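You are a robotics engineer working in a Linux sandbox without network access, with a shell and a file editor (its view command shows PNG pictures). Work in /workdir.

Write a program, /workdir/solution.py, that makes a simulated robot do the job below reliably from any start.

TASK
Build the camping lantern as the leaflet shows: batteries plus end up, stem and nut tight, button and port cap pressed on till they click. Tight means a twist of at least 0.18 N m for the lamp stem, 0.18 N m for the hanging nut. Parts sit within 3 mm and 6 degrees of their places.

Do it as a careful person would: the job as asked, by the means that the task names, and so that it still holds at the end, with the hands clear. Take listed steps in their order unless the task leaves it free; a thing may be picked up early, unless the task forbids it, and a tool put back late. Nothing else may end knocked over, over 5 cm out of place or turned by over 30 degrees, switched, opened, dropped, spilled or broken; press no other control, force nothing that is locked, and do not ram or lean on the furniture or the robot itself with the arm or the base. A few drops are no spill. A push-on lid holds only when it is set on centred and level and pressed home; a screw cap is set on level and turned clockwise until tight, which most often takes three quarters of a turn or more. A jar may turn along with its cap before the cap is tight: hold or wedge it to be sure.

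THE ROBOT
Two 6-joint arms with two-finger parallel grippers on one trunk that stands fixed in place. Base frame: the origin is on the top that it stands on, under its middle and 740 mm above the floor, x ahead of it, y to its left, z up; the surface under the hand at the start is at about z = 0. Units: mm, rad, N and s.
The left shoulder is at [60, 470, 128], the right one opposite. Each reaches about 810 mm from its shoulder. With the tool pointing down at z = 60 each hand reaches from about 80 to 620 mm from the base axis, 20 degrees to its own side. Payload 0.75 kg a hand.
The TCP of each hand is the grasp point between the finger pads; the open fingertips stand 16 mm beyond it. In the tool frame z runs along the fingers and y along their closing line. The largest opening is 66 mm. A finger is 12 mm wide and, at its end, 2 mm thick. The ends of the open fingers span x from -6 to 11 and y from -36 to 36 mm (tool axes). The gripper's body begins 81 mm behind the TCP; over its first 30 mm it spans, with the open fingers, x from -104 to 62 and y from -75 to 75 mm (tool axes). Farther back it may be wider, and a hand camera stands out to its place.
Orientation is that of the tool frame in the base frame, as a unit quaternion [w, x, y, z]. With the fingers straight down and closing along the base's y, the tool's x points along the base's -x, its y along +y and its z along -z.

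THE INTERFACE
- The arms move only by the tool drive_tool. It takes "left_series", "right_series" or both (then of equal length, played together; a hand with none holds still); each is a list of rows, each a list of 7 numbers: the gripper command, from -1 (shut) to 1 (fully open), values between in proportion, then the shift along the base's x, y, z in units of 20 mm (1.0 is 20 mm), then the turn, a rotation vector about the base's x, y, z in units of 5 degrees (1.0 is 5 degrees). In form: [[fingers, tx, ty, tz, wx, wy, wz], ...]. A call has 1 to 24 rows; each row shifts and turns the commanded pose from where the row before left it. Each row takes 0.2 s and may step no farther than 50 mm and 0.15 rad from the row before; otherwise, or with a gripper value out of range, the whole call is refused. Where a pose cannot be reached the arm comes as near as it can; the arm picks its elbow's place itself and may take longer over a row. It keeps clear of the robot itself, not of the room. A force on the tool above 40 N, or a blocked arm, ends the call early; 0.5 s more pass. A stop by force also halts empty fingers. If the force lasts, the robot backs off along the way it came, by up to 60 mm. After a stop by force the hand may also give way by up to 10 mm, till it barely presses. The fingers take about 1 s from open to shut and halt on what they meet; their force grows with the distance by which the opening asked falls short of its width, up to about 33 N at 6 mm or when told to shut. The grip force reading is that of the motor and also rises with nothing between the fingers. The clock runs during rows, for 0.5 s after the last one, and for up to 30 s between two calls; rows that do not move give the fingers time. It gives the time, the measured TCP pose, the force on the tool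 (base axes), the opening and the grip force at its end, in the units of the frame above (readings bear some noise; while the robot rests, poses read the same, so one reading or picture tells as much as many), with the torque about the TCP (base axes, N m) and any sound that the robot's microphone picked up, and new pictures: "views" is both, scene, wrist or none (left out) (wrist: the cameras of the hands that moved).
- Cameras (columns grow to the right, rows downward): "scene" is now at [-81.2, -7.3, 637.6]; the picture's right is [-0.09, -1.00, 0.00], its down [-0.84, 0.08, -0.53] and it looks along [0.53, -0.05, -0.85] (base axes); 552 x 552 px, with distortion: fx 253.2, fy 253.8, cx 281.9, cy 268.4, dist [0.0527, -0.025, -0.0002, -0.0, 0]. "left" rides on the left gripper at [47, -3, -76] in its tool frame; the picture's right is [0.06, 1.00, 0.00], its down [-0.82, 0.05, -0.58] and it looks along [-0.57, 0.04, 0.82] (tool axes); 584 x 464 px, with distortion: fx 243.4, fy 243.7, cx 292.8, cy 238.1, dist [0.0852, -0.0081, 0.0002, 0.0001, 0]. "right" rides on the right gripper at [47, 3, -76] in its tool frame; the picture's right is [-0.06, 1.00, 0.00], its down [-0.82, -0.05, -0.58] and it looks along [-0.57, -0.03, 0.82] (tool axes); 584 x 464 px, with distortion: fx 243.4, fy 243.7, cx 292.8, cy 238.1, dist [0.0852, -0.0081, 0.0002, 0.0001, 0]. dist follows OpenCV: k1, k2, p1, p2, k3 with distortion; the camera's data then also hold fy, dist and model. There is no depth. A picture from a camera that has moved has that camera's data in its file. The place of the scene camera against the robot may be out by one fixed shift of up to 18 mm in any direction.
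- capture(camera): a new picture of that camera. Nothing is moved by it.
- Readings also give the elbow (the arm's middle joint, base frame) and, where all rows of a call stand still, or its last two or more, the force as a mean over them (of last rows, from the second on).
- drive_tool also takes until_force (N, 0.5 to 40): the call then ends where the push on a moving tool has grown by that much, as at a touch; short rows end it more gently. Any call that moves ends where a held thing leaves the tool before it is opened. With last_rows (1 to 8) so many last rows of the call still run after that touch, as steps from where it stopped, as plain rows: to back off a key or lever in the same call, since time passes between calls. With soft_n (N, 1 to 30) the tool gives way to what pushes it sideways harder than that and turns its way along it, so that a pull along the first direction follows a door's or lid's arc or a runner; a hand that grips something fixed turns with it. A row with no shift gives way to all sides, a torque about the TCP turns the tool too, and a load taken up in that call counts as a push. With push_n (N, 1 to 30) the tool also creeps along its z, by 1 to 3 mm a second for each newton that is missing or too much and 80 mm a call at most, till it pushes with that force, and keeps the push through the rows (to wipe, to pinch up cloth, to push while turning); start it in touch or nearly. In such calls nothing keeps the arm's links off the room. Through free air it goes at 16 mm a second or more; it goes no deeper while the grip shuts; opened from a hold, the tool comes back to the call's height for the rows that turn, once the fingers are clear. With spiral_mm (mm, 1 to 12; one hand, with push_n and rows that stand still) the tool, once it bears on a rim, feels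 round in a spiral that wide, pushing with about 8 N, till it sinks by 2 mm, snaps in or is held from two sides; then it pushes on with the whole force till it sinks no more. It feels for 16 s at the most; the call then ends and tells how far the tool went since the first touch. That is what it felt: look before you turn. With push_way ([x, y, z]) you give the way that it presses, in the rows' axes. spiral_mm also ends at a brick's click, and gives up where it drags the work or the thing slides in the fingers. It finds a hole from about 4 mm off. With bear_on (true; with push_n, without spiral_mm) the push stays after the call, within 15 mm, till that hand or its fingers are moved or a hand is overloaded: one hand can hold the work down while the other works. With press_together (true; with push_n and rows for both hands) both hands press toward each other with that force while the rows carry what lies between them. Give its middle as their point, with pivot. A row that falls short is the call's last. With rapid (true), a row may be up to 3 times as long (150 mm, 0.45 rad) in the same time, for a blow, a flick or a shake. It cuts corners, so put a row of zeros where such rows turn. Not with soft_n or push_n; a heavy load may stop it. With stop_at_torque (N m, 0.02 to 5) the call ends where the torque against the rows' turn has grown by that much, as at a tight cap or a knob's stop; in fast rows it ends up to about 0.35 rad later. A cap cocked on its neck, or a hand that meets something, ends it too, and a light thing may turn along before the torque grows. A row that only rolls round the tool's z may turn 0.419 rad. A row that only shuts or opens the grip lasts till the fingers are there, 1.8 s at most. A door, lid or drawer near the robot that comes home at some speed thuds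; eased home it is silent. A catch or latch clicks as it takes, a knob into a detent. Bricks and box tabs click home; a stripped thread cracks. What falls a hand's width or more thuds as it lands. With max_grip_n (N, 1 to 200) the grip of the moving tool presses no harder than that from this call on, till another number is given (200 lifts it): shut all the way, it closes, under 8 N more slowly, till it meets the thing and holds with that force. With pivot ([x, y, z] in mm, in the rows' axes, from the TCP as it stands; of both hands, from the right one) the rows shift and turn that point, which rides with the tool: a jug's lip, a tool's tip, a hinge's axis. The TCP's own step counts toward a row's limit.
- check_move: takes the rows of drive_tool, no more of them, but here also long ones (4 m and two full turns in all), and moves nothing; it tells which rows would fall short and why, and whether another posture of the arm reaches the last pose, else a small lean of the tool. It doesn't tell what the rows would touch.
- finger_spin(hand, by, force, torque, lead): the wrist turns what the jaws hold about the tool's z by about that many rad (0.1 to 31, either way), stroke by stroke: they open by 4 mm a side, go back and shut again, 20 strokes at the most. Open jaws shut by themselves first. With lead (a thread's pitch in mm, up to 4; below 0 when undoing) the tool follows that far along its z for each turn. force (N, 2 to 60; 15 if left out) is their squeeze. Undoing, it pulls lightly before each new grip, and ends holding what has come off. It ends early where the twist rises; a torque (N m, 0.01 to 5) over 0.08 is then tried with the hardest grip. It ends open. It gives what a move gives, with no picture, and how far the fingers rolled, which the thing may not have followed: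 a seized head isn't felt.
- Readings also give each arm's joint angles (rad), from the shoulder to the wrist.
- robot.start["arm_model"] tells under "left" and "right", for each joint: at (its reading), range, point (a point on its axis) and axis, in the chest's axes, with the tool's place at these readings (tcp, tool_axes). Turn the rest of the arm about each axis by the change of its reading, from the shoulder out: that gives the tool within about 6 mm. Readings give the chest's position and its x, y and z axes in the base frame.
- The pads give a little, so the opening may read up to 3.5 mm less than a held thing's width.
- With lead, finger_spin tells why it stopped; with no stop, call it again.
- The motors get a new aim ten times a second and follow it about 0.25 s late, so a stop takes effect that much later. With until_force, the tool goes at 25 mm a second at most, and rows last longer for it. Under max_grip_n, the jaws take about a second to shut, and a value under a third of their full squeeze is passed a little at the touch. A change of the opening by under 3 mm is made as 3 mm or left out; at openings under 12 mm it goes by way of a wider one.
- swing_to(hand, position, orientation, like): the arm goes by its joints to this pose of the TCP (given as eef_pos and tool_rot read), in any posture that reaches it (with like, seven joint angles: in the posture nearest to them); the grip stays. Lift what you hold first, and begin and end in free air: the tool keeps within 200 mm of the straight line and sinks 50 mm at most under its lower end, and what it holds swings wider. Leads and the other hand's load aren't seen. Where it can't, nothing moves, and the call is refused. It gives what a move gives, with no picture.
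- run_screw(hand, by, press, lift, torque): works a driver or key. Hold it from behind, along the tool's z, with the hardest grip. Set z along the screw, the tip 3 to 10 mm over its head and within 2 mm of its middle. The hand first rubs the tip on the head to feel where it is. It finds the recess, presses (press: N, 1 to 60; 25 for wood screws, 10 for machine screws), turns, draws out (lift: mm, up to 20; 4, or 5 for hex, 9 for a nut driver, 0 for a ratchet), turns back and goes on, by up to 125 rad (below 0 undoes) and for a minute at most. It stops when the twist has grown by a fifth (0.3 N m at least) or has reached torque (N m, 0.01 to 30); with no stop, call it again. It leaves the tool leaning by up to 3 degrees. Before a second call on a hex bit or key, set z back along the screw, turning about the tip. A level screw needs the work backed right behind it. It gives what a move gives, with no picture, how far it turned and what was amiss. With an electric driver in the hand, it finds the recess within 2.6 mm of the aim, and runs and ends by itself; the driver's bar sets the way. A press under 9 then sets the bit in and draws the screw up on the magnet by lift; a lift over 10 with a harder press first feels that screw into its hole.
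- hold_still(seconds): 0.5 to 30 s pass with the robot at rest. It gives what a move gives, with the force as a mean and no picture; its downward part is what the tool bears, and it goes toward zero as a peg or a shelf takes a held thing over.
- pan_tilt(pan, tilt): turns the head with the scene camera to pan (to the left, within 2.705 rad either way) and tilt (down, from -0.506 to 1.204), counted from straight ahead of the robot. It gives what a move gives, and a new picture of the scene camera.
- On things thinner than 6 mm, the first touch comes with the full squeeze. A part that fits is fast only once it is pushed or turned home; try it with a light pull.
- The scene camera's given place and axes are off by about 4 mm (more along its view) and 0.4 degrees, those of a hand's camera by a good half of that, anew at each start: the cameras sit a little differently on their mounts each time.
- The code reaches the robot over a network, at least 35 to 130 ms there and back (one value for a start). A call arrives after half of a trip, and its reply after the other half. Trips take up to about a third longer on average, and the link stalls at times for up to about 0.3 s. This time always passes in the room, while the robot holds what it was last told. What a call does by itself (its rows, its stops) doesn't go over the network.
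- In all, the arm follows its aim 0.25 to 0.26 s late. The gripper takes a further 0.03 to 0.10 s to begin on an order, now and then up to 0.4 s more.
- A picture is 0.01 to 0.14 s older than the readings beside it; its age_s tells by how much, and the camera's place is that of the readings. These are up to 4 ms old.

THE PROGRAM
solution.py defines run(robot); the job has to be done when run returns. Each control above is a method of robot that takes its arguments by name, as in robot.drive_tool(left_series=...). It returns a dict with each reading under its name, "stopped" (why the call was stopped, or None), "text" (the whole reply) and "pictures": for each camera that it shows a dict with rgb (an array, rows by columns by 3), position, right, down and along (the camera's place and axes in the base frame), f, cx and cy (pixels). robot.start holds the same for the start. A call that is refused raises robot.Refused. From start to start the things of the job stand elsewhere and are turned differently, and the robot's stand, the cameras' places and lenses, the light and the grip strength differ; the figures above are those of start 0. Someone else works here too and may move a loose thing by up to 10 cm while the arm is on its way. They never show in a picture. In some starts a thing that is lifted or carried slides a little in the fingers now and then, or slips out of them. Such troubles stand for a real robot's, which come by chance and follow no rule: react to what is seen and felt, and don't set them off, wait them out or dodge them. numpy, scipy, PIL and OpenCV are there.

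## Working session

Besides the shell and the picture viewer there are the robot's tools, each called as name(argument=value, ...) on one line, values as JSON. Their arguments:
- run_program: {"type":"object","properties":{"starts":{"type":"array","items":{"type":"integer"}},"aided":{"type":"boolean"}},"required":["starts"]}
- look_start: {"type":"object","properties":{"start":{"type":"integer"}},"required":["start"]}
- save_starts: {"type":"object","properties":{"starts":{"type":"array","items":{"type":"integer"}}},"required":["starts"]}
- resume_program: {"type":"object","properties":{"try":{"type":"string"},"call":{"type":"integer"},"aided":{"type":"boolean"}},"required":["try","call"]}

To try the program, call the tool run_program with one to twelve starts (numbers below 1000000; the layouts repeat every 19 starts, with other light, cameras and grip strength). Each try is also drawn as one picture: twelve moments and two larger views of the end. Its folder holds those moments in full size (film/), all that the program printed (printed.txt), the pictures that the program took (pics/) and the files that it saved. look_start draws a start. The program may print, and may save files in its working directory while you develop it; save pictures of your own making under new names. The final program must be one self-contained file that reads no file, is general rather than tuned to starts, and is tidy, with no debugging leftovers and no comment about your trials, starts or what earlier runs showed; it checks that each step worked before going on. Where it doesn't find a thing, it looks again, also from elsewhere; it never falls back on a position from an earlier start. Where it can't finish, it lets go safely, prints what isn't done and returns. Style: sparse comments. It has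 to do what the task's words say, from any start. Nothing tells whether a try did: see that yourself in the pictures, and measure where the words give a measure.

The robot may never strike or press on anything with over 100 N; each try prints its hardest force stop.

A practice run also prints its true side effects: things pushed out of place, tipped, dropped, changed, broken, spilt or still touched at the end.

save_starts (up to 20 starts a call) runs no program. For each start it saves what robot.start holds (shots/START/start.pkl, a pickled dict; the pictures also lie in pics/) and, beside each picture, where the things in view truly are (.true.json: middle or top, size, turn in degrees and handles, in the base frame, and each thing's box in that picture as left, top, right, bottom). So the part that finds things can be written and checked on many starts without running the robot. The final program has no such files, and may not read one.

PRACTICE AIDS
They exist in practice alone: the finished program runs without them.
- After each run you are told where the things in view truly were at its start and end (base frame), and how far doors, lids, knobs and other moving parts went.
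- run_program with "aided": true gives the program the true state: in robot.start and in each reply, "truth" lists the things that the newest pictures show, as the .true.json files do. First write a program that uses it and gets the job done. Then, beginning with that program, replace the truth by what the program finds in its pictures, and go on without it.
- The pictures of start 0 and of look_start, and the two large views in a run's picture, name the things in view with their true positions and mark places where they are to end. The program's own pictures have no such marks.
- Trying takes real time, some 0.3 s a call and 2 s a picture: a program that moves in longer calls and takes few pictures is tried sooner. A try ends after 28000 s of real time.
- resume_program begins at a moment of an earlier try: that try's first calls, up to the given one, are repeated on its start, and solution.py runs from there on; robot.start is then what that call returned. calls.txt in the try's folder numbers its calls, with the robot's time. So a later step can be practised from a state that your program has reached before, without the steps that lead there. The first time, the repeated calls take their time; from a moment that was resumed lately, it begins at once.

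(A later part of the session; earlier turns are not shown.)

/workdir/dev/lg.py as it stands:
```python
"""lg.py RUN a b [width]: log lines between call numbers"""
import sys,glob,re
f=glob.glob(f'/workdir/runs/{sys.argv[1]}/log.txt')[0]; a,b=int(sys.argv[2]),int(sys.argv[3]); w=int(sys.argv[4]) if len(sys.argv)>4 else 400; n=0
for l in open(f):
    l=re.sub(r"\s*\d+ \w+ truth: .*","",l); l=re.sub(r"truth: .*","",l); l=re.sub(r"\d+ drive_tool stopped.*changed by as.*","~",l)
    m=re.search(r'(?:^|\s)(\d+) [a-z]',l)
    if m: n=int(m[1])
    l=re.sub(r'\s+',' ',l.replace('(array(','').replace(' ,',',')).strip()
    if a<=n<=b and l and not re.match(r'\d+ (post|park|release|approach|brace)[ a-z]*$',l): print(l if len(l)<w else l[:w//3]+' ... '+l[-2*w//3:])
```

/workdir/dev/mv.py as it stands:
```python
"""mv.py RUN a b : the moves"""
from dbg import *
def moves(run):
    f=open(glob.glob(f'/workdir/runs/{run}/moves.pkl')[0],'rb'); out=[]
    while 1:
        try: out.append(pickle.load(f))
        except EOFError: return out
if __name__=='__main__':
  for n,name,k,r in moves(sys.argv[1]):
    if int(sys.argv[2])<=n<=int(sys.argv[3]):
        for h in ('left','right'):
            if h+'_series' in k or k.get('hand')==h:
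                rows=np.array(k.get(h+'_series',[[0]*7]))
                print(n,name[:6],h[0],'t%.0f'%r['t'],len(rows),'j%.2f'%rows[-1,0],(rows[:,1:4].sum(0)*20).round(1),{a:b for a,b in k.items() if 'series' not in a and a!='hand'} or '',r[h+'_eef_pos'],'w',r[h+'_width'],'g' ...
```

run_program(starts=[56,74,35,72,51,50,38,58,41,43,47,59])

```text
start 56: the program ran to its end; ended at 2373 s after 1371 calls; force stops 1, the hardest at 40 N; side effects: none; picture: runs/041_start56/film.png
truly, at the start (base frame, mm): lantern base middle [327.0, -6.0, 50.0], turned -80.0 degrees; large battery middle [325.0, -144.0, 25.0], turned -106.0 degrees; guard rod middle [281.0, 393.0, 88.0], turned -86.0 degrees; large battery middle [587.0, 415.0, 25.0], turned -174.0 degrees; guard rod middle [324.0, 396.0, 88.0], turned -86.0 degrees; large battery middle [453.0, 304.0, 25.0], turned 148.0 degrees; guard rod middle [367.0, 399.0, 88.0], turned -86.0 degrees; large battery middle [340.0, 272.0, 25.0], turned -71.0 degrees; guard rod middle [410.0, 402.0, 88.0], turned -86.0 degrees; battery cover middle [356.0, 164.0, 23.0], turned -137.0 degrees; diffuser tube middle [152.0, 294.0, 37.0], turned 82.0 degrees; globe seal middle [139.0, -194.0, 4.0], turned 108.0 degrees; lantern globe middle [244.0, -397.0, 50.0], turned -149.0 degrees; reflector disc middle [351.0, -228.0, 12.0], turned -99.0 degrees; lantern hood middle [521.0, -370.0, 20.0], turned -69.0 degrees; lamp stem middle [466.0, 406.0, 76.0], turned -86.0 degrees
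truly, at the end (base frame, mm): lantern base middle [237.0, 27.0, 50.0], turned -65.0 degrees; guard rod middle [237.0, -16.0, 100.0], turned -179.0 degrees; guard rod middle [204.0, 54.0, 100.0], turned -99.0 degrees; battery cover middle [255.0, 36.0, 65.0], turned -146.0 degrees; globe seal middle [255.0, 36.0, 74.0], turned 133.0 degrees; lantern globe middle [255.0, 36.0, 128.0], turned 131.0 degrees; lantern hood middle [255.0, 36.0, 192.0], turned -6.0 degrees; hanging nut middle [255.0, 36.0, 234.0], turned -158.0 degrees; dimmer button middle [171.0, 16.0, 51.0], turned -44.0 degrees; port cap middle [187.0, -18.0, 50.0], turned -86.0 degrees; rod holder middle [375.0, 400.0, 18.0], turned -86.0 degrees
52 move base [252.  35.  -0.]
213 pick l battery -36 0 TROUBLE the battery is not where it was
1048 release r TROUBLE the right arm stopped in row 4 (right hand): the held thing left the tool; 
1208 move nut [ 434. -177.   16.]
1208 install nut TROUBLE the nut had to be moved
END 1371
MARK 1371

start 74: the program ran to its end; ended at 2554 s after 1470 calls; force stops 0; side effects: none; picture: runs/041_start74/film.png
truly, at the start (base frame, mm): lantern base middle [336.0, -120.0, 50.0], turned -90.0 degrees; large battery middle [151.0, 327.0, 25.0], turned -13.0 degrees; guard rod middle [263.0, 248.0, 88.0], turned -92.0 degrees; large battery middle [198.0, 193.0, 25.0], turned 158.0 degrees; guard rod middle [306.0, 246.0, 88.0], turned -92.0 degrees; large battery middle [446.0, 154.0, 25.0], turned -144.0 degrees; guard rod middle [349.0, 245.0, 88.0], turned -92.0 degrees; large battery middle [404.0, 13.0, 25.0], turned 141.0 degrees; guard rod middle [392.0, 243.0, 88.0], turned -92.0 degrees; battery cover middle [305.0,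 122.0, 23.0], turned -79.0 degrees; diffuser tube middle [157.0, -36.0, 37.0], turned 56.0 degrees; globe seal middle [170.0, -345.0, 4.0], turned 177.0 degrees; lantern globe middle [407.0, -332.0, 50.0], turned -115.0 degrees; reflector disc middle [273.0, -425.0, 12.0], turned -91.0 degrees; lantern hood middle [581.0, -409.0, 20.0], turned 174.0 degrees; lamp stem middle [448.0, 241.0, 76.0], turned -92.0 degrees
truly, at the end (base frame, mm): lantern base middle [169.0, -30.0, 50.0], turned -75.0 degrees; guard rod middle [164.0, -70.0, 100.0], turned -166.0 degrees; guard rod middle [141.0, 3.0, 100.0], turned -134.0 degrees; guard rod middle [215.0, 23.0, 100.0], turned 134.0 degrees; guard rod middle [235.0, -52.0, 100.0], turned -133.0 degrees; battery cover middle [188.0, -25.0, 65.0], turned -99.0 degrees; diffuser tube middle [188.0, -24.0, 125.0], turned 57.0 degrees; globe seal middle [188.0, -25.0, 74.0], turned 36.0 degrees; lantern globe middle [188.0, -25.0, 128.0], turned -55.0 degrees; lantern hood middle [187.0, -24.0, 192.0], turned -126.0 degrees; lamp stem middle [188.0, -25.0, 156.0], turned -144.0 degrees; hanging nut middle [188.0, -25.0, 234.0], turned 69.0 degrees; dimmer button middle [101.0, -29.0, 51.0], turned -77.0 degrees; port cap middle [111.0, -66.0, 50.0], turned -39.0 degrees; rod holder middle [354.0, 248.0, 18.0], turned -92.0 degrees
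55 move diffuser [ 151. -200.    0.]
92 move nut [ 212. -210.   16.]
114 move base [186. -20.  -0.]
376 pick l battery -43 0 TROUBLE the battery is not where it was
1104 post r    TROUBLE the right arm finds no free way
END 1470
MARK 1470

start 35: the program ran to its end; ended at 2433 s after 1362 calls; force stops 0; side effects: none; picture: runs/041_start35/film.png
truly, at the start (base frame, mm): lantern base middle [283.0, 62.0, 50.0], turned -82.0 degrees; large battery middle [400.0, 188.0, 25.0], turned -29.0 degrees; guard rod middle [308.0, 424.0, 88.0], turned -83.0 degrees; large battery middle [226.0, 422.0, 25.0], turned 129.0 degrees; guard rod middle [351.0, 429.0, 88.0], turned -83.0 degrees; large battery middle [113.0, 200.0, 25.0], turned -153.0 degrees; guard rod middle [393.0, 434.0, 88.0], turned -83.0 degrees; large battery middle [344.0, 364.0, 25.0], turned -151.0 degrees; guard rod middle [436.0, 439.0, 88.0], turned -83.0 degrees; battery cover middle [291.0, 224.0, 23.0], turned -95.0 degrees; diffuser tube middle [201.0, 515.0, 37.0], turned -176.0 degrees; globe seal middle [123.0, -78.0, 4.0], turned 39.0 degrees; lantern globe middle [262.0, -334.0, 50.0], turned 175.0 degrees; reflector disc middle [362.0, -116.0, 12.0], turned -180.0 degrees; lantern hood middle [447.0, -277.0, 20.0], turned -179.0 degrees; lamp stem middle [492.0, 445.0, 76.0], turned -83.0 degrees
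truly, at the end (base frame, mm): lantern base middle [230.0, 41.0, 50.0], turned -85.0 degrees; guard rod middle [133.0, -58.0, 3.0], turned 121.0 degrees; guard rod middle [208.0, 78.0, 100.0], turned -116.0 degrees; battery cover middle [249.0, 42.0, 65.0], turned -124.0 degrees; globe seal middle [249.0, 42.0, 74.0], turned 19.0 degrees; lantern globe middle [249.0, 43.0, 128.0], turned -98.0 degrees; lantern hood middle [249.0, 43.0, 192.0], turned 174.0 degrees; hanging nut middle [250.0, 43.0, 234.0], turned 156.0 degrees; dimmer button middle [163.0, 53.0, 51.0], turned 79.0 degrees; port cap middle [167.0, 16.0, 50.0], turned 179.0 degrees; rod holder middle [402.0, 435.0, 18.0], turned -83.0 degrees
50 move base [247.  40.  -0.]
983 install rod TROUBLE the rod does not go home
1056 install rod TROUBLE the rod is not in the grip
1078 install reflector TROUBLE the reflector slipped in the fingers
END 1362
MARK 1362

start 72: the program ran to its end; ended at 3248 s after 1906 calls; force stops 0; side effects: none; picture: runs/041_start72/film.png
truly, at the start (base frame, mm): lantern base middle [304.0, 111.0, 50.0], turned -177.0 degrees; large battery middle [101.0, 65.0, 25.0], turned 30.0 degrees; guard rod middle [189.0, 404.0, 88.0], turned -84.0 degrees; large battery middle [444.0, 117.0, 25.0], turned -18.0 degrees; guard rod middle [232.0, 409.0, 88.0], turned -83.0 degrees; large battery middle [166.0, 70.0, 25.0], turned 81.0 degrees; guard rod middle [275.0, 413.0, 88.0], turned -84.0 degrees; large battery middle [490.0, 435.0, 25.0], turned -151.0 degrees; guard rod middle [317.0, 417.0, 88.0], turned -84.0 degrees; battery cover middle [299.0, 285.0, 23.0], turned -44.0 degrees; diffuser tube middle [187.0, 147.0, 37.0], turned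 115.0 degrees; globe seal middle [309.0, -125.0, 4.0], turned 66.0 degrees; lantern globe middle [444.0, -77.0, 50.0], turned 11.0 degrees; reflector disc middle [158.0, -221.0, 12.0], turned 62.0 degrees; lantern hood middle [540.0, -244.0, 20.0], turned -161.0 degrees; lamp stem middle [373.0, 423.0, 76.0], turned -84.0 degrees
truly, at the end (base frame, mm): lantern base middle [262.0, 60.0, 50.0], turned 143.0 degrees; guard rod middle [241.0, 98.0, 100.0], turned 23.0 degrees; guard rod middle [257.0, -10.0, 100.0], turned -158.0 degrees; guard rod middle [195.0, 36.0, 100.0], turned -65.0 degrees; battery cover middle [250.0, 45.0, 65.0], turned -91.0 degrees; globe seal middle [250.0, 45.0, 74.0], turned 105.0 degrees; lantern globe middle [249.0, 44.0, 128.0], turned -59.0 degrees; lantern hood middle [249.0, 45.0, 192.0], turned -123.0 degrees; hanging nut middle [250.0, 44.0, 234.0], turned -153.0 degrees; port cap middle [284.0, 124.0, 50.0], turned 69.0 degrees; rod holder middle [282.0, 414.0, 18.0], turned -84.0 degrees
55 move diffuser [129. 182.   0.]
87 move battery [189. 218.   0.]
112 move base [246.  37.  -0.]
223 pick l battery -6 0 TROUBLE the battery slipped in the fingers
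390 pick l battery -66 -10 TROUBLE the battery slipped in the fingers
742 pick r globe 38 40 TROUBLE the globe slipped in the fingers
754 pick r globe 8 40 TROUBLE the globe is not where it was
1077 install rod TROUBLE the rod does not go on
1176 install rod TROUBLE the rod does not go on
1253 install rod TROUBLE the rod does not go on
1305 install rod TROUBLE the rod does not go home
1390 install rod TROUBLE the rod does not go on
1476 install rod TROUBLE the rod does not go on
END 1906
MARK 1906

start 51: the program ran to its end; ended at 2645 s after 1455 calls; force stops 0; side effects: none; picture: runs/041_start51/film.png
truly, at the start (base frame, mm): lantern base middle [411.0, 9.0, 50.0], turned -175.0 degrees; large battery middle [199.0, 99.0, 25.0], turned 117.0 degrees; guard rod middle [275.0, 296.0, 88.0], turned -86.0 degrees; large battery middle [291.0, 440.0, 25.0], turned 150.0 degrees; guard rod middle [318.0, 299.0, 88.0], turned -86.0 degrees; large battery middle [240.0, 230.0, 25.0], turned 170.0 degrees; guard rod middle [361.0, 302.0, 88.0], turned -86.0 degrees; large battery middle [294.0, 205.0, 25.0], turned -165.0 degrees; guard rod middle [404.0, 305.0, 88.0], turned -86.0 degrees; battery cover middle [432.0, 189.0, 23.0], turned 150.0 degrees; diffuser tube middle [121.0, 299.0, 37.0], turned -3.0 degrees; globe seal middle [288.0, -82.0, 4.0], turned -26.0 degrees; lantern globe middle [496.0, -427.0, 50.0], turned 178.0 degrees; reflector disc middle [400.0, -212.0, 12.0], turned -97.0 degrees; lantern hood middle [277.0, -385.0, 20.0], turned 100.0 degrees; lamp stem middle [460.0, 309.0, 76.0], turned -86.0 degrees
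truly, at the end (base frame, mm): lantern base middle [258.0, 62.0, 50.0], turned 121.0 degrees; guard rod middle [228.0, -1.0, 100.0], turned 179.0 degrees; guard rod middle [188.0, 65.0, 100.0], turned -92.0 degrees; battery cover middle [242.0, 51.0, 65.0], turned 121.0 degrees; globe seal middle [242.0, 51.0, 74.0], turned 103.0 degrees; lantern globe middle [241.0, 52.0, 128.0], turned -152.0 degrees; lantern hood middle [241.0, 52.0, 192.0], turned 89.0 degrees; hanging nut middle [241.0, 51.0, 234.0], turned -173.0 degrees; rod holder middle [369.0, 303.0, 18.0], turned -86.0 degrees
58 move battery [169. 244.   0.]
89 move seal [ 290. -160.   -0.]
115 move base [240.  46.  -0.]
232 pick l battery -61 0 TROUBLE the battery slipped in the fingers
1145 pick r reflector -16 40 TROUBLE the reflector slipped in the fingers
END 1455
MARK 1455

start 50: the program ran to its end; ended at 2257 s after 1263 calls; force stops 0; side effects: none; picture: runs/041_start50/film.png
truly, at the start (base frame, mm): lantern base middle [304.0, 72.0, 50.0], turned -94.0 degrees; large battery middle [300.0, 296.0, 25.0], turned 168.0 degrees; guard rod middle [262.0, 421.0, 88.0], turned -94.0 degrees; large battery middle [362.0, 504.0, 25.0], turned 140.0 degrees; guard rod middle [305.0, 418.0, 88.0], turned -94.0 degrees; large battery middle [213.0, 551.0, 25.0], turned 15.0 degrees; guard rod middle [348.0, 415.0, 88.0], turned -94.0 degrees; large battery middle [142.0, 216.0, 25.0], turned -42.0 degrees; guard rod middle [391.0, 412.0, 88.0], turned -94.0 degrees; battery cover middle [417.0, 246.0, 23.0], turned -95.0 degrees; diffuser tube middle [425.0, 339.0, 37.0], turned 37.0 degrees; globe seal middle [104.0, -50.0, 4.0], turned 115.0 degrees; lantern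 globe middle [435.0, -148.0, 50.0], turned -84.0 degrees; reflector disc middle [300.0, -85.0, 12.0], turned -177.0 degrees; lantern hood middle [360.0, -291.0, 20.0], turned 105.0 degrees; lamp stem middle [447.0, 409.0, 76.0], turned -94.0 degrees
truly, at the end (base frame, mm): lantern base middle [241.0, 60.0, 50.0], turned -145.0 degrees; guard rod middle [200.0, 58.0, 100.0], turned -87.0 degrees; guard rod middle [243.0, -10.0, 100.0], turned 175.0 degrees; battery cover middle [253.0, 43.0, 65.0], turned -102.0 degrees; globe seal middle [253.0, 43.0, 74.0], turned 75.0 degrees; lantern globe middle [252.0, 44.0, 128.0], turned -61.0 degrees; lantern hood middle [252.0, 44.0, 192.0], turned 176.0 degrees; hanging nut middle [253.0, 44.0, 234.0], turned 145.0 degrees; dimmer button middle [219.0, 124.0, 51.0], turned 93.0 degrees; port cap middle [188.0, 102.0, 50.0], turned 110.0 degrees; rod holder middle [356.0, 415.0, 18.0], turned -94.0 degrees
53 move base [243.  44.  -0.]
979 install rod TROUBLE the rod is not in the grip
END 1263
MARK 1263

start 38: the program ran to its end; ended at 2493 s after 1433 calls; force stops 0; side effects: none; picture: runs/041_start38/film.png
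truly, at the start (base frame, mm): lantern base middle [345.0, -82.0, 50.0], turned -79.0 degrees; large battery middle [230.0, 55.0, 25.0], turned -58.0 degrees; guard rod middle [188.0, 276.0, 88.0], turned -85.0 degrees; large battery middle [482.0, -76.0, 25.0], turned 81.0 degrees; guard rod middle [230.0, 280.0, 88.0], turned -85.0 degrees; large battery middle [442.0, 200.0, 25.0], turned 167.0 degrees; guard rod middle [273.0, 283.0, 88.0], turned -85.0 degrees; large battery middle [331.0, 96.0, 25.0], turned -145.0 degrees; guard rod middle [316.0, 287.0, 88.0], turned -85.0 degrees; battery cover middle [446.0, 74.0, 23.0], turned -88.0 degrees; diffuser tube middle [142.0, 130.0, 37.0], turned -80.0 degrees; globe seal middle [345.0, -464.0, 4.0], turned 83.0 degrees; lantern globe middle [455.0, -290.0, 50.0], turned -91.0 degrees; reflector disc middle [309.0, -289.0, 12.0], turned -91.0 degrees; lantern hood middle [575.0, -440.0, 20.0], turned 113.0 degrees; lamp stem middle [372.0, 292.0, 76.0], turned -85.0 degrees
truly, at the end (base frame, mm): lantern base middle [238.0, 27.0, 50.0], turned -31.0 degrees; guard rod middle [196.0, 31.0, 100.0], turned -66.0 degrees; guard rod middle [236.0, 97.0, 100.0], turned -152.0 degrees; battery cover middle [249.0, 44.0, 65.0], turned -105.0 degrees; globe seal middle [249.0, 44.0, 74.0], turned -117.0 degrees; lantern globe middle [250.0, 44.0, 128.0], turned -9.0 degrees; lantern hood middle [248.0, 45.0, 192.0], turned -178.0 degrees; hanging nut middle [248.0, 44.0, 234.0], turned 159.0 degrees; dimmer button middle [189.0, -19.0, 51.0], turned -150.0 degrees; port cap middle [221.0, -39.0, 50.0], turned 80.0 degrees; rod holder middle [281.0, 285.0, 18.0], turned -85.0 degrees
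59 move battery [150. 200.   0.]
84 move base [247.  43.  -0.]
115 move button [ 191. -361.    0.]
115 install button TROUBLE the button had to be moved
812 pick l rod -1 10 TROUBLE the rod slipped in the fingers
END 1433
MARK 1433

start 58: the program ran to its end; ended at 2949 s after 1560 calls; force stops 0; side effects: none; picture: runs/041_start58/film.png
truly, at the start (base frame, mm): lantern base middle [188.0, -11.0, 50.0], turned -43.0 degrees; large battery middle [328.0, -215.0, 25.0], turned -156.0 degrees; guard rod middle [320.0, 348.0, 88.0], turned -80.0 degrees; large battery middle [122.0, 197.0, 25.0], turned 13.0 degrees; guard rod middle [362.0, 356.0, 88.0], turned -80.0 degrees; large battery middle [290.0, 272.0, 25.0], turned -177.0 degrees; guard rod middle [405.0, 364.0, 88.0], turned -80.0 degrees; large battery middle [348.0, 287.0, 25.0], turned -30.0 degrees; guard rod middle [447.0, 372.0, 88.0], turned -80.0 degrees; battery cover middle [393.0, 185.0, 23.0], turned -19.0 degrees; diffuser tube middle [106.0, 257.0, 37.0], turned 58.0 degrees; globe seal middle [443.0, -160.0, 4.0], turned 2.0 degrees; lantern globe middle [572.0, -185.0, 50.0], turned -9.0 degrees; reflector disc middle [372.0, -8.0, 12.0], turned -151.0 degrees; lantern hood middle [597.0, -352.0, 20.0], turned 158.0 degrees; lamp stem middle [502.0, 382.0, 76.0], turned -80.0 degrees
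truly, at the end (base frame, mm): lantern base middle [212.0, -10.0, 50.0], turned -29.0 degrees; guard rod middle [169.0, -3.0, 100.0], turned -80.0 degrees; guard rod middle [207.0, 60.0, 100.0], turned -152.0 degrees; battery cover middle [222.0, 8.0, 65.0], turned -35.0 degrees; globe seal middle [222.0, 8.0, 74.0], turned -47.0 degrees; lantern globe middle [223.0, 7.0, 128.0], turned 51.0 degrees; lantern hood middle [222.0, 7.0, 192.0], turned -137.0 degrees; hanging nut middle [222.0, 7.0, 234.0], turned -49.0 degrees; dimmer button middle [165.0, -58.0, 51.0], turned -166.0 degrees; port cap middle [198.0, -77.0, 50.0], turned -128.0 degrees; rod holder middle [413.0, 366.0, 18.0], turned -80.0 degrees
137 install cap TROUBLE the cap did not click
171 pick l battery -42 -10 TROUBLE the battery slipped in the fingers
209 move battery [249. 180.  13.]
209 install battery TROUBLE the battery had to be moved
  1244 drive_tool heard: thud
1248 install nut TROUBLE the base is not where it was
1303 hunt base TROUBLE the base is nowhere to be seen
1354 hunt base TROUBLE the base is nowhere to be seen
1359 approach nut     TROUBLE no hand gets at the fitted nut
1397 install nut TROUBLE the nut fell off
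END 1560
MARK 1560

start 41: the program ran to its end; ended at 2614 s after 1488 calls; force stops 0; side effects: none; picture: runs/041_start41/film.png
truly, at the start (base frame, mm): lantern base middle [371.0, -70.0, 50.0], turned -94.0 degrees; large battery middle [205.0, -56.0, 25.0], turned -61.0 degrees; guard rod middle [250.0, 272.0, 88.0], turned -93.0 degrees; large battery middle [197.0, 127.0, 25.0], turned -175.0 degrees; guard rod middle [293.0, 270.0, 88.0], turned -93.0 degrees; large battery middle [261.0, 25.0, 25.0], turned -173.0 degrees; guard rod middle [335.0, 268.0, 88.0], turned -93.0 degrees; large battery middle [505.0, -87.0, 25.0], turned 36.0 degrees; guard rod middle [378.0, 266.0, 88.0], turned -93.0 degrees; battery cover middle [387.0, 123.0, 23.0], turned -80.0 degrees; diffuser tube middle [486.0, 77.0, 37.0], turned -136.0 degrees; globe seal middle [222.0, -167.0, 4.0], turned -97.0 degrees; lantern globe middle [403.0, -266.0, 50.0], turned 154.0 degrees; reflector disc middle [192.0, -359.0, 12.0], turned 95.0 degrees; lantern hood middle [492.0, -513.0, 20.0], turned 85.0 degrees; lamp stem middle [434.0, 263.0, 76.0], turned -93.0 degrees
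truly, at the end (base frame, mm): lantern base middle [189.0, 21.0, 50.0], turned -83.0 degrees; guard rod middle [174.0, -19.0, 100.0], turned -172.0 degrees; guard rod middle [166.0, 56.0, 100.0], turned -118.0 degrees; battery cover middle [208.0, 24.0, 65.0], turned -98.0 degrees; globe seal middle [208.0, 24.0, 74.0], turned -90.0 degrees; lantern globe middle [208.0, 23.0, 128.0], turned -173.0 degrees; lantern hood middle [209.0, 24.0, 192.0], turned 170.0 degrees; hanging nut middle [208.0, 23.0, 234.0], turned 145.0 degrees; dimmer button middle [122.0, 31.0, 51.0], turned -39.0 degrees; port cap middle [126.0, -7.0, 50.0], turned 177.0 degrees; rod holder middle [343.0, 270.0, 18.0], turned -93.0 degrees
56 move battery [ 130. -179.    0.]
91 move battery [290. 179.   0.]
115 move base [210.  23.  -0.]
233 pick r battery 83 0 TROUBLE the battery slipped in the fingers
END 1488
MARK 1488

start 43: the program ran to its end; ended at 2377 s after 1372 calls; force stops 0; side effects: none; picture: runs/041_start43/film.png
truly, at the start (base frame, mm): lantern base middle [386.0, 32.0, 50.0], turned -93.0 degrees; large battery middle [523.0, 226.0, 25.0], turned 53.0 degrees; guard rod middle [419.0, 409.0, 88.0], turned -106.0 degrees; large battery middle [375.0, 475.0, 25.0], turned -31.0 degrees; guard rod middle [460.0, 397.0, 88.0], turned -106.0 degrees; large battery middle [485.0, -87.0, 25.0], turned -37.0 degrees; large battery middle [136.0, 250.0, 25.0], turned 24.0 degrees; battery cover middle [417.0, 191.0, 23.0], turned 36.0 degrees; diffuser tube middle [223.0, 172.0, 37.0], turned -166.0 degrees; globe seal middle [294.0, -195.0, 4.0], turned -34.0 degrees; lantern globe middle [534.0, -234.0, 50.0], turned -19.0 degrees; reflector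 disc middle [414.0, -180.0, 12.0], turned -1.0 degrees; lantern hood middle [447.0, -384.0, 20.0], turned 85.0 degrees; lamp stem middle [596.0, 357.0, 76.0], turned -106.0 degrees; hanging nut middle [258.0, -359.0, 17.0], turned -90.0 degrees; dimmer button middle [243.0, -24.0, 9.0], turned 42.0 degrees
truly, at the end (base frame, mm): lantern base middle [222.0, 29.0, 50.0], turned -69.0 degrees; guard rod middle [219.0, -13.0, 100.0], turned 141.0 degrees; guard rod middle [191.0, 58.0, 100.0], turned -127.0 degrees; battery cover middle [240.0, 37.0, 65.0], turned 6.0 degrees; globe seal middle [240.0, 37.0, 74.0], turned -15.0 degrees; lantern globe middle [241.0, 37.0, 128.0], turned 24.0 degrees; lantern hood middle [241.0, 37.0, 192.0], turned 154.0 degrees; hanging nut middle [241.0, 36.0, 234.0], turned 143.0 degrees; dimmer button middle [155.0, 22.0, 51.0], turned 43.0 degrees; port cap middle [169.0, -13.0, 50.0], turned -80.0 degrees; rod holder middle [510.0, 382.0, 18.0], turned -106.0 degrees
60 move button [ 230. -139.    0.]
77 move base  TROUBLE the base slipped in the fingers
101 move base [238.  34.  -0.]
END 1372
MARK 1372

start 47: the program ran to its end; ended at 2500 s after 1405 calls; force stops 0; side effects: none; picture: runs/041_start47/film.png
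truly, at the start (base frame, mm): lantern base middle [295.0, 1.0, 50.0], turned -82.0 degrees; large battery middle [148.0, 82.0, 25.0], turned -116.0 degrees; guard rod middle [240.0, 296.0, 88.0], turned -108.0 degrees; large battery middle [445.0, 133.0, 25.0], turned 20.0 degrees; guard rod middle [281.0, 283.0, 88.0], turned -108.0 degrees; large battery middle [308.0, 124.0, 25.0], turned 137.0 degrees; guard rod middle [322.0, 269.0, 88.0], turned -108.0 degrees; large battery middle [397.0, 515.0, 25.0], turned -88.0 degrees; guard rod middle [363.0, 256.0, 88.0], turned -108.0 degrees; battery cover middle [47.0, 226.0, 23.0], turned -80.0 degrees; diffuser tube middle [176.0, 177.0, 37.0], turned -111.0 degrees; globe seal middle [221.0, -366.0, 4.0], turned -97.0 degrees; lantern globe middle [118.0, -166.0, 50.0], turned 135.0 degrees; reflector disc middle [256.0, -229.0, 12.0], turned -174.0 degrees; lantern hood middle [532.0, -238.0, 20.0], turned -143.0 degrees; lamp stem middle [416.0, 238.0, 76.0], turned -108.0 degrees
truly, at the end (base frame, mm): lantern base middle [221.0, 37.0, 50.0], turned -66.0 degrees; guard rod middle [220.0, -6.0, 100.0], turned 176.0 degrees; guard rod middle [191.0, 61.0, 100.0], turned -97.0 degrees; battery cover middle [239.0, 44.0, 65.0], turned -50.0 degrees; globe seal middle [239.0, 44.0, 74.0], turned 35.0 degrees; lantern globe middle [240.0, 44.0, 128.0], turned 145.0 degrees; lantern hood middle [240.0, 45.0, 192.0], turned -90.0 degrees; hanging nut middle [240.0, 45.0, 234.0], turned -152.0 degrees; dimmer button middle [155.0, 27.0, 51.0], turned 71.0 degrees; port cap middle [170.0, -8.0, 50.0], turned 176.0 degrees; rod holder middle [330.0, 266.0, 18.0], turned -108.0 degrees
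63 move battery [149. 242.   0.]
88 move base [241.  42.  -0.]
445 shove base (False, array([241.,  42.,  -0.]))
445 install stem TROUBLE test shove
1241 move nut [430.   5.  16.]
1241 install nut TROUBLE the nut had to be moved
END 1405
MARK 1405

start 59: the program ran to its end; ended at 2487 s after 1378 calls; force stops 0; side effects: none; picture: runs/041_start59/film.png
truly, at the start (base frame, mm): lantern base middle [276.0, -69.0, 50.0], turned -94.0 degrees; large battery middle [162.0, 103.0, 25.0], turned 166.0 degrees; guard rod middle [298.0, 291.0, 88.0], turned -94.0 degrees; large battery middle [349.0, 379.0, 25.0], turned -118.0 degrees; guard rod middle [340.0, 288.0, 88.0], turned -94.0 degrees; large battery middle [58.0, 258.0, 25.0], turned 100.0 degrees; guard rod middle [383.0, 285.0, 88.0], turned -94.0 degrees; large battery middle [160.0, 36.0, 25.0], turned -27.0 degrees; guard rod middle [426.0, 283.0, 88.0], turned -94.0 degrees; battery cover middle [360.0, 136.0, 23.0], turned -94.0 degrees; diffuser tube middle [181.0, 322.0, 37.0], turned -18.0 degrees; globe seal middle [109.0, -204.0, 4.0], turned 130.0 degrees; lantern globe middle [380.0, -292.0, 50.0], turned -81.0 degrees; reflector disc middle [223.0, -376.0, 12.0], turned -85.0 degrees; lantern hood middle [379.0, -485.0, 20.0], turned 121.0 degrees; lamp stem middle [482.0, 279.0, 76.0], turned -94.0 degrees
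truly, at the end (base frame, mm): lantern base middle [163.0, -17.0, 50.0], turned -87.0 degrees; guard rod middle [146.0, -57.0, 100.0], turned -178.0 degrees; guard rod middle [145.0, 23.0, 100.0], turned -122.0 degrees; guard rod middle [219.0, 25.0, 100.0], turned 153.0 degrees; guard rod middle [224.0, -48.0, 100.0], turned -123.0 degrees; battery cover middle [182.0, -15.0, 65.0], turned -132.0 degrees; diffuser tube middle [182.0, -16.0, 125.0], turned -171.0 degrees; globe seal middle [182.0, -15.0, 74.0], turned 126.0 degrees; lantern globe middle [183.0, -16.0, 128.0], turned -26.0 degrees; lantern hood middle [183.0, -15.0, 192.0], turned 163.0 degrees; lamp stem middle [183.0, -16.0, 156.0], turned -45.0 degrees; hanging nut middle [183.0, -16.0, 234.0], turned -175.0 degrees; dimmer button middle [97.0, -2.0, 51.0], turned -9.0 degrees; port cap middle [99.0, -40.0, 50.0], turned -139.0 degrees; rod holder middle [392.0, 285.0, 18.0], turned -94.0 degrees
42 pick l battery -79 0 TROUBLE the battery slipped in the fingers
82 move battery [130. 160.   0.]
104 move base [184. -16.  -0.]
170 shove cap (True, array([ 165., -318.,   -0.]))
170 install cap TROUBLE test shove
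240 shove battery (True, array([313., 358.,   0.]))
240 install battery TROUBLE test shove
1033 post r    TROUBLE the right arm finds no free way
1212 shove nut (True, array([ 267., -223.,   16.]))
1212 install nut TROUBLE test shove
END 1378
MARK 1378
```

```bash
cd /workdir/dev; python lg.py 041_start35 925 1085 330
```

```text
927 look s leaf:0.74,0 base:0.76,0 hood:0.70,0 !cove !seal
927 survey
927 pick l rod -10 10
929 look l rod:0.82,1 rack:0.67,2
931 look l rod:0.78,0 rack:0.66,1
934 look l rod:0.79,0 rack:0.63,0
939 look l rod:0.64,3 rack:0.64,0 [-379.7, 78.9, 65.5]), 3.1, 0.63595295, 4.5)
939 pick l rod -10 10 w4.5
941 detour l 49
945 look l base:0.92,1 [ 39.9, -42.2, 93. ]), 1.4, 0.77118856, 4.5)
946 look r base:0.68,1 cove:0.71,0 [ 41.1, -43.3, 93.8]), 2.5, 0.6651316, 4.5)
(4.0 1.3 83.9 F6)(-0.7 0.0 70.1 F3)(0.4 0.5 62.6 F5)(4.7 0.0 59.1 F18)~ 952 look l base:0.95,1 [ 42.2, -40.3, 58.9]), 0.7, 0.527546, 4.5)
953 look r base:0.65,1 cove:0.52,0 [ 41.5, -39.5, 58.1]), 0.1, 0.6939077, 4.5)
953 detour r None
953 detour r 65
957 look l base:0.93,0 !rod [ 41.2, -39.3, 58. ]), 0.1, False, 4.5)
958 look r base:0.54,1 cove:0.58,0 [ 39.6, -39.7, 58.8]), 0.5, 0.73644185, 4.5)
(1.0 -0.7 58.6 F4)(1.0 -0.0 53.0 F6)(1.1 0.2 52.8 F4)(0.7 -0.0 50.7 F5)(-0.3 -0.2 47.4 F5)(0.2 -0.0 44.3 F6)(- ... F2)(0.7 -1.4 37.9 F5)(1.8 -0.9 36.9 F7)(1.8 -0.7 36.9 F7)(2.1 -0.7 36.9 F3)(1.2 1.3 36.9 F7)(1.4 0.3 36.9 F10)(0.7 0.1 36.8 F10)~(1.0 1.0 36.5 F3)~ 979 look l base:0.94,0 !rod !rod [ 36.9, -39.1, 38.3]), 0.1, False, 4.5)
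980 look r base:0.56,1 cove:0.60,0 [ 36.6, -37.4, 38.4]), 0.6, 0.7735918, 4.5)
982 look l base:0.92,0 [ 39., -37.1, 93.3]), 1.2, 0.6619006, 4.5)
983 look r base:0.54,4 cove:0.63,0 !cap [ 38.2, -35.9, 86. ]), 0.6, 0.68073124, 4.5)
983 install rod TROUBLE the rod does not go home
983 install rod
983 survey
983 detour l 52
989 look s leaf:0.75,0 base:0.73,0 hood:0.69,0 !cove [-448.6, 64.8, 143. ]), 11.3, None, 4.5)
989 survey
991 detour l 43
994 look l base:0.84,2 [ 36.7, -42.1, 87.5]), 2.2, 0.788904, 4.5)
995 look r base:0.68,2 cove:0.64,1 [ 36.8, -42.2, 87.3]), 2.3, None, 4.5)
(4.0 -1.5 80.2 F5)(8.2 -5.5 79.5 F7)~ 999 look l base:0.84,1 [ 45., -41.3, 79. ]), 0.4, 0.8478786, 4.5)
1000 look r base:0.66,2 cove:0.54,0 [ 45.2, -41.7, 78.9]), 0.4, None, 4.5)
1002 look l base:0.72,0 [ 43.9, -40.6, 78.8]), 0.8, 0.8322268, 4.5)
1003 look r base:0.66,2 cove:0.59,0 [ 43.9, -40.6, 78.7]), 0.8, None, 4.5)
(3.4 -2.2 79.2 F10)(1.2 -1.6 79.1 F0)(0.3 -0.4 79.3 F12)~ 1009 look l base:0.95,0 [ 41.5, -38.4, 74. ]), 1.7, 0.9010223, 4.5)
1010 look r base:0.67,2 cove:0.61,0 [ 41.2, -38.2, 74. ]), 1.7, None, 4.5)
(4.6 -2.0 64.2 F20)(1.9 -1.5 49.9 F20) 1013 look l base:0.92,0 [ 41.4, -39.5, 50.3]), 0.3, 0.72617936, 4.5)
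1014 look r base:0.65,1 cove:0.58,0 [ 41.2, -39.3, 50.4]), 0.3, None, 4.5)
1016 look l base:0.92,0 [ 41.4, -38.4, 50.2]), 0.6, 0.79390603, 4.5)
1017 look r base:0.69,1 cove:0.54,0 [ 41.3, -38.3, 50.2]), 0.6, None, 4.5)
(0.7 -0.9 45.9 F9)(0.6 0.0 46.0 F20)(0.6 0.7 45.0 F20)(-0.8 0.2 40.3 F20)(0.2 -0.2 39.5 F19)(-0.5 0.3 37.1 F18)(-0.3 0.2 34.9 F20)(-0.4 0.6 27.2 F19)(1.7 -0.3 24.5 F20)(0.9 -1.8 21.8 F20) 1028 look l base:0.94,1 [ 40.2, -39.4, 21.6]), 0.4, 0.71656126, 4.5)
1029 look r base:0.70,0 cove:0.53,0 [ 39.9, -39.1, 21.8]), 0.4, None, 4.5)
(-1.0 0.7 20.8 F13)(-5.1 3.6 20.2 F14)(-2.5 2.0 19.8 F16)(-3.6 1.7 19.8 F12)(-3.2 1.3 19.8 F11)(-3.1 1.3 19.8 F9)(-1.4 0.7 19.6 F11)(-1.4 0.6 19.6 F5)(-1.8 -2.6 19.7 F2)(-2.4 -3.0 18.2 F5)(-1.8 -2.2 15.5 F5)(-2.1 -1.6 16.7 F0)(-2.1 -1.5 16.9 F-7)(-0.9 0.9 19.9 F-4)(0.6 0.9 20.9 F1)(1.6 0.6 21.6 F2)~
1050 look l base:0.97,1
1051 look r base:0.67,0 cove:0.64,0 !rod
1056 install rod TROUBLE the rod is not in the grip
1056 install rod
1056 survey
1061 look s leaf:0.76,0 base:0.79,0 hood:0.70,0 !rod
1061 survey
1061 install rod [ 0.4 -0.2 20.9] tilt 4.8
1061 install reflector
1061 survey
1062 look s leaf:0.78,0 base:0.76,0 hood:0.68,0 !rod
1062 survey
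1062 pick r reflector 49 20
1064 look r refl:0.90,1 base:0.75,0 hood:0.81,1
1066 look r refl:0.82,1
1070 look r refl:0.74,1
1075 look r refl:0.81,0 base:0.68,1 hood:0.78,0 [167.7, 97., 53.2]), 0.8, 0.8146724, 28.7)
1075 pick r reflector 49 20 w28.7
1078 drive_tool stopped: stopped in row 5 (right hand): the held thing left the tool; the comma
1078 install reflector TROUBLE the reflector slipped in the fingers
1082 install reflector
1082 survey
```

```bash
cd /workdir/dev; cat see.py | head -30; python see.py 041_start35 raw all 952 979 999 1000 1028 1050; python mv.py 041_start35 994 1016
```

```text
"""see.py RUN [kind] n n n : overlays after the look"""
from devjob import *
cv2.imwrite('/workdir/v/z.png',np.zeros((8,8,3),np.uint8)); run=sys.argv[1]; a=sys.argv[2:]; kind=None; dots=True; ims=[]
for n in a:
    if n=='raw': dots=False; continue
    if n=='dots': dots=True; continue
    if n=='all': kind=None; continue
    if not n.isdigit(): kind=n; continue
    j,arm=moment(run,int(n)); v,seen=j.look(arm)
    if kind:
        k,*pad=kind.split(':'); t=min(j.every(k),key=lambda t:min(norm(t.middle-x.at) for x in j.arms) if t.known else 1e9)
        im=zoom(j.world,v,t,size=340,pad=float(pad[0]) if pad else 1.5,dots=dots)
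    else: im=overlay(j.world,v,1 if len(a)>2 else 2,flip=bool(arm),mask=False,things=None if dots else [Thing(Filter(),'cap')])
    cv2.putText(im,n,(4,16),0,.55,(0,255,255),2); ims.append(im)
tile(ims,min(len(ims),4 if kind else 2))
996 drive_ l t1760 4 j-1.00 [ -0.5  -4.6 -11.9]  [207.6, -4.5, 247.6] w 4.5 g 29.3 F [0.8, -0.4, 5.3]  
997 drive_ l t1761 4 j-1.00 [  0.6  -2.  -11.9]  [203.0, -9.0, 246.9] w 4.5 g 29.4 F [-6.3, 10.2, 7.3]  
998 drive_ l t1762 12 j-1.00 [ 0.  0. 18.] {'until_force': 0.5} [203.0, -10.1, 246.7] w 4.5 g 28.9 F [5.2, -13.8, 8.1] stopped in row 2 (left hand): the force on the tool changed  
1001 drive_ r t1764 4 j1.00 [ 4.3 -1.5 -6.3]  [238.5, -74.2, 72.5] w 66.1 g 0.2 F [1.2, -0.1, 3.0]  
1004 drive_ l t1766 4 j-1.00 [2.9 4.8 5.5]  [204.5, -7.1, 247.3] w 4.5 g 28.9 F [8.6, -21.5, 10.5]  
1005 drive_ l t1768 4 j-1.00 [ 1.9  1.5 -2.5]  [205.1, -5.3, 247.2] w 4.5 g 29.0 F [1.5, -4.9, 0.5]  
1006 drive_ l t1769 4 j-1.00 [ 1.4  0.5 -2.4]  [206.2, -4.0, 247.4] w 4.5 g 28.3 F [7.4, -19.3, 12.1]  
1007 drive_ l t1770 12 j-1.00 [ 0.  0. 18.] {'until_force': 0.5} [206.3, -4.1, 247.4] w 4.5 g 29.3 F [4.4, -12.4, 9.0] stopped in row 3 (left hand): the force on the tool changed  
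1008 drive_ l t1772 4 j-1.00 [ -0.5   1.1 -10.1]  [205.0, -2.6, 247.5] w 4.5 g 29.1 F [5.3, -13.4, 17.8]  
1011 drive_ l t1774 4 j-1.00 [  3.4  -3.2 -21.5]  [205.2, -6.2, 237.8] w 4.5 g 28.7 F [0.4, -3.6, 19.6]  
1012 drive_ l t1775 4 j-1.00 [  1.6   0.3 -12. ]  [206.0, -6.4, 223.4] w 4.5 g 29.3 F [2.0, -7.0, 20.0]  
1015 drive_ r t1777 4 j1.00 [1.6 0.5 8.5]  [237.7, -74.1, 73.6] w 66.1 g 0.1 F [1.6, 2.9, -6.3]  
```

View /workdir/v/z.png

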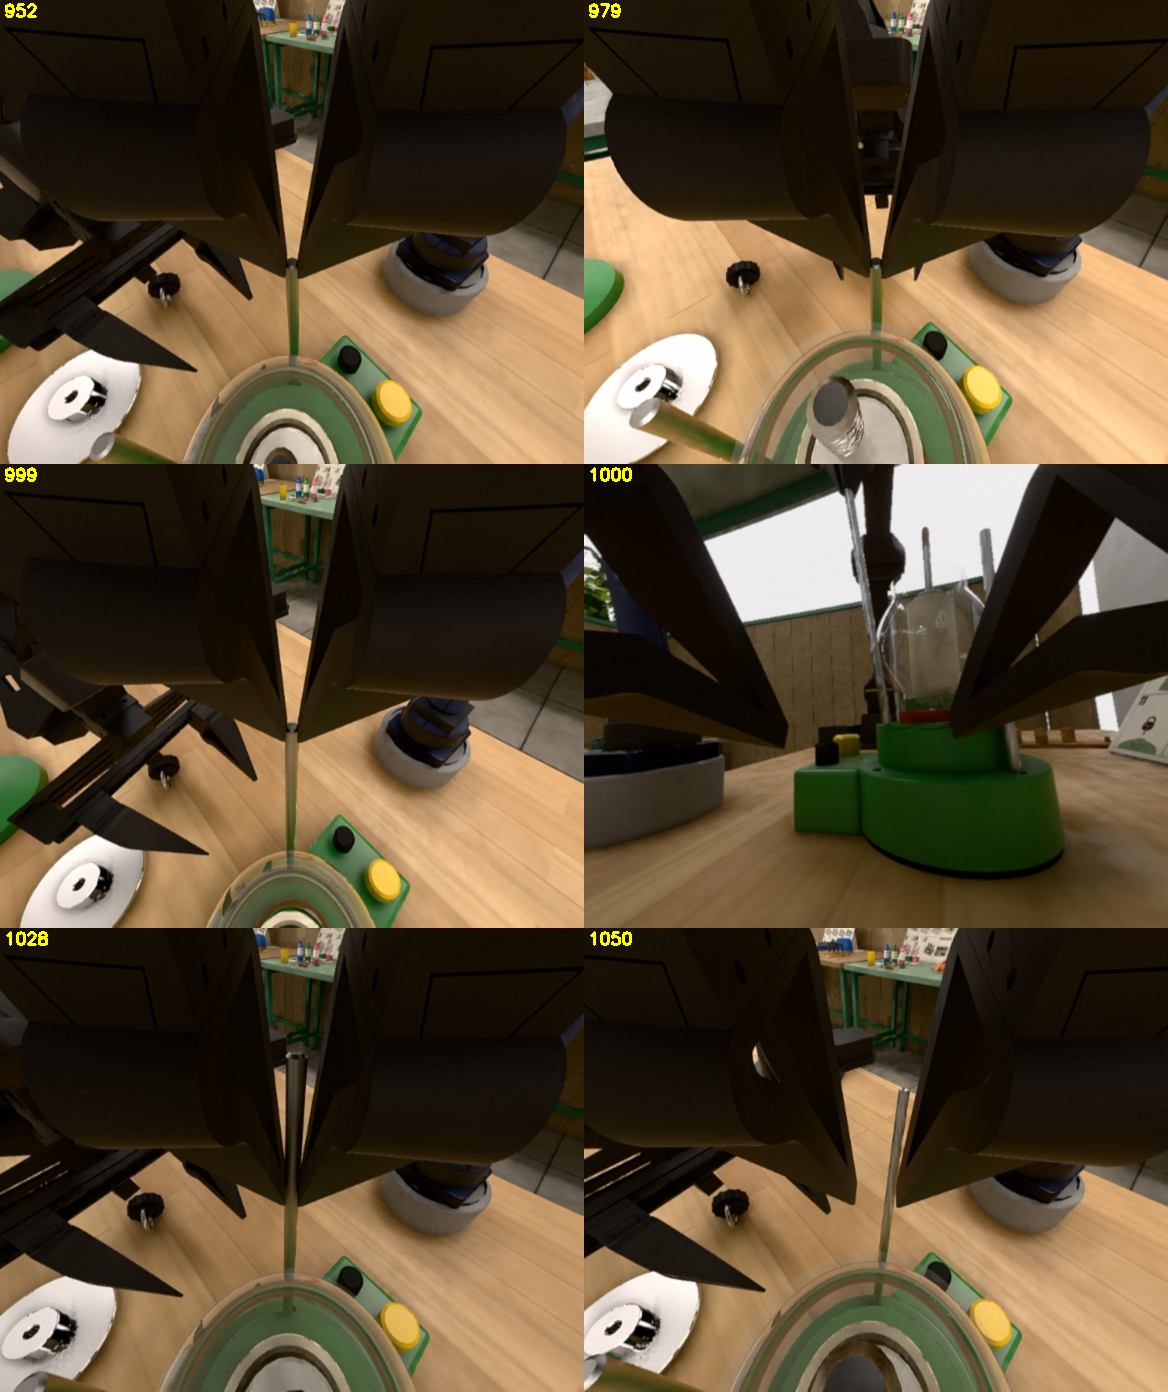

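```bash
cd /workdir/dev; python see.py 041_start35 dots all 946 953 980 995
```

```text
(no output)
```

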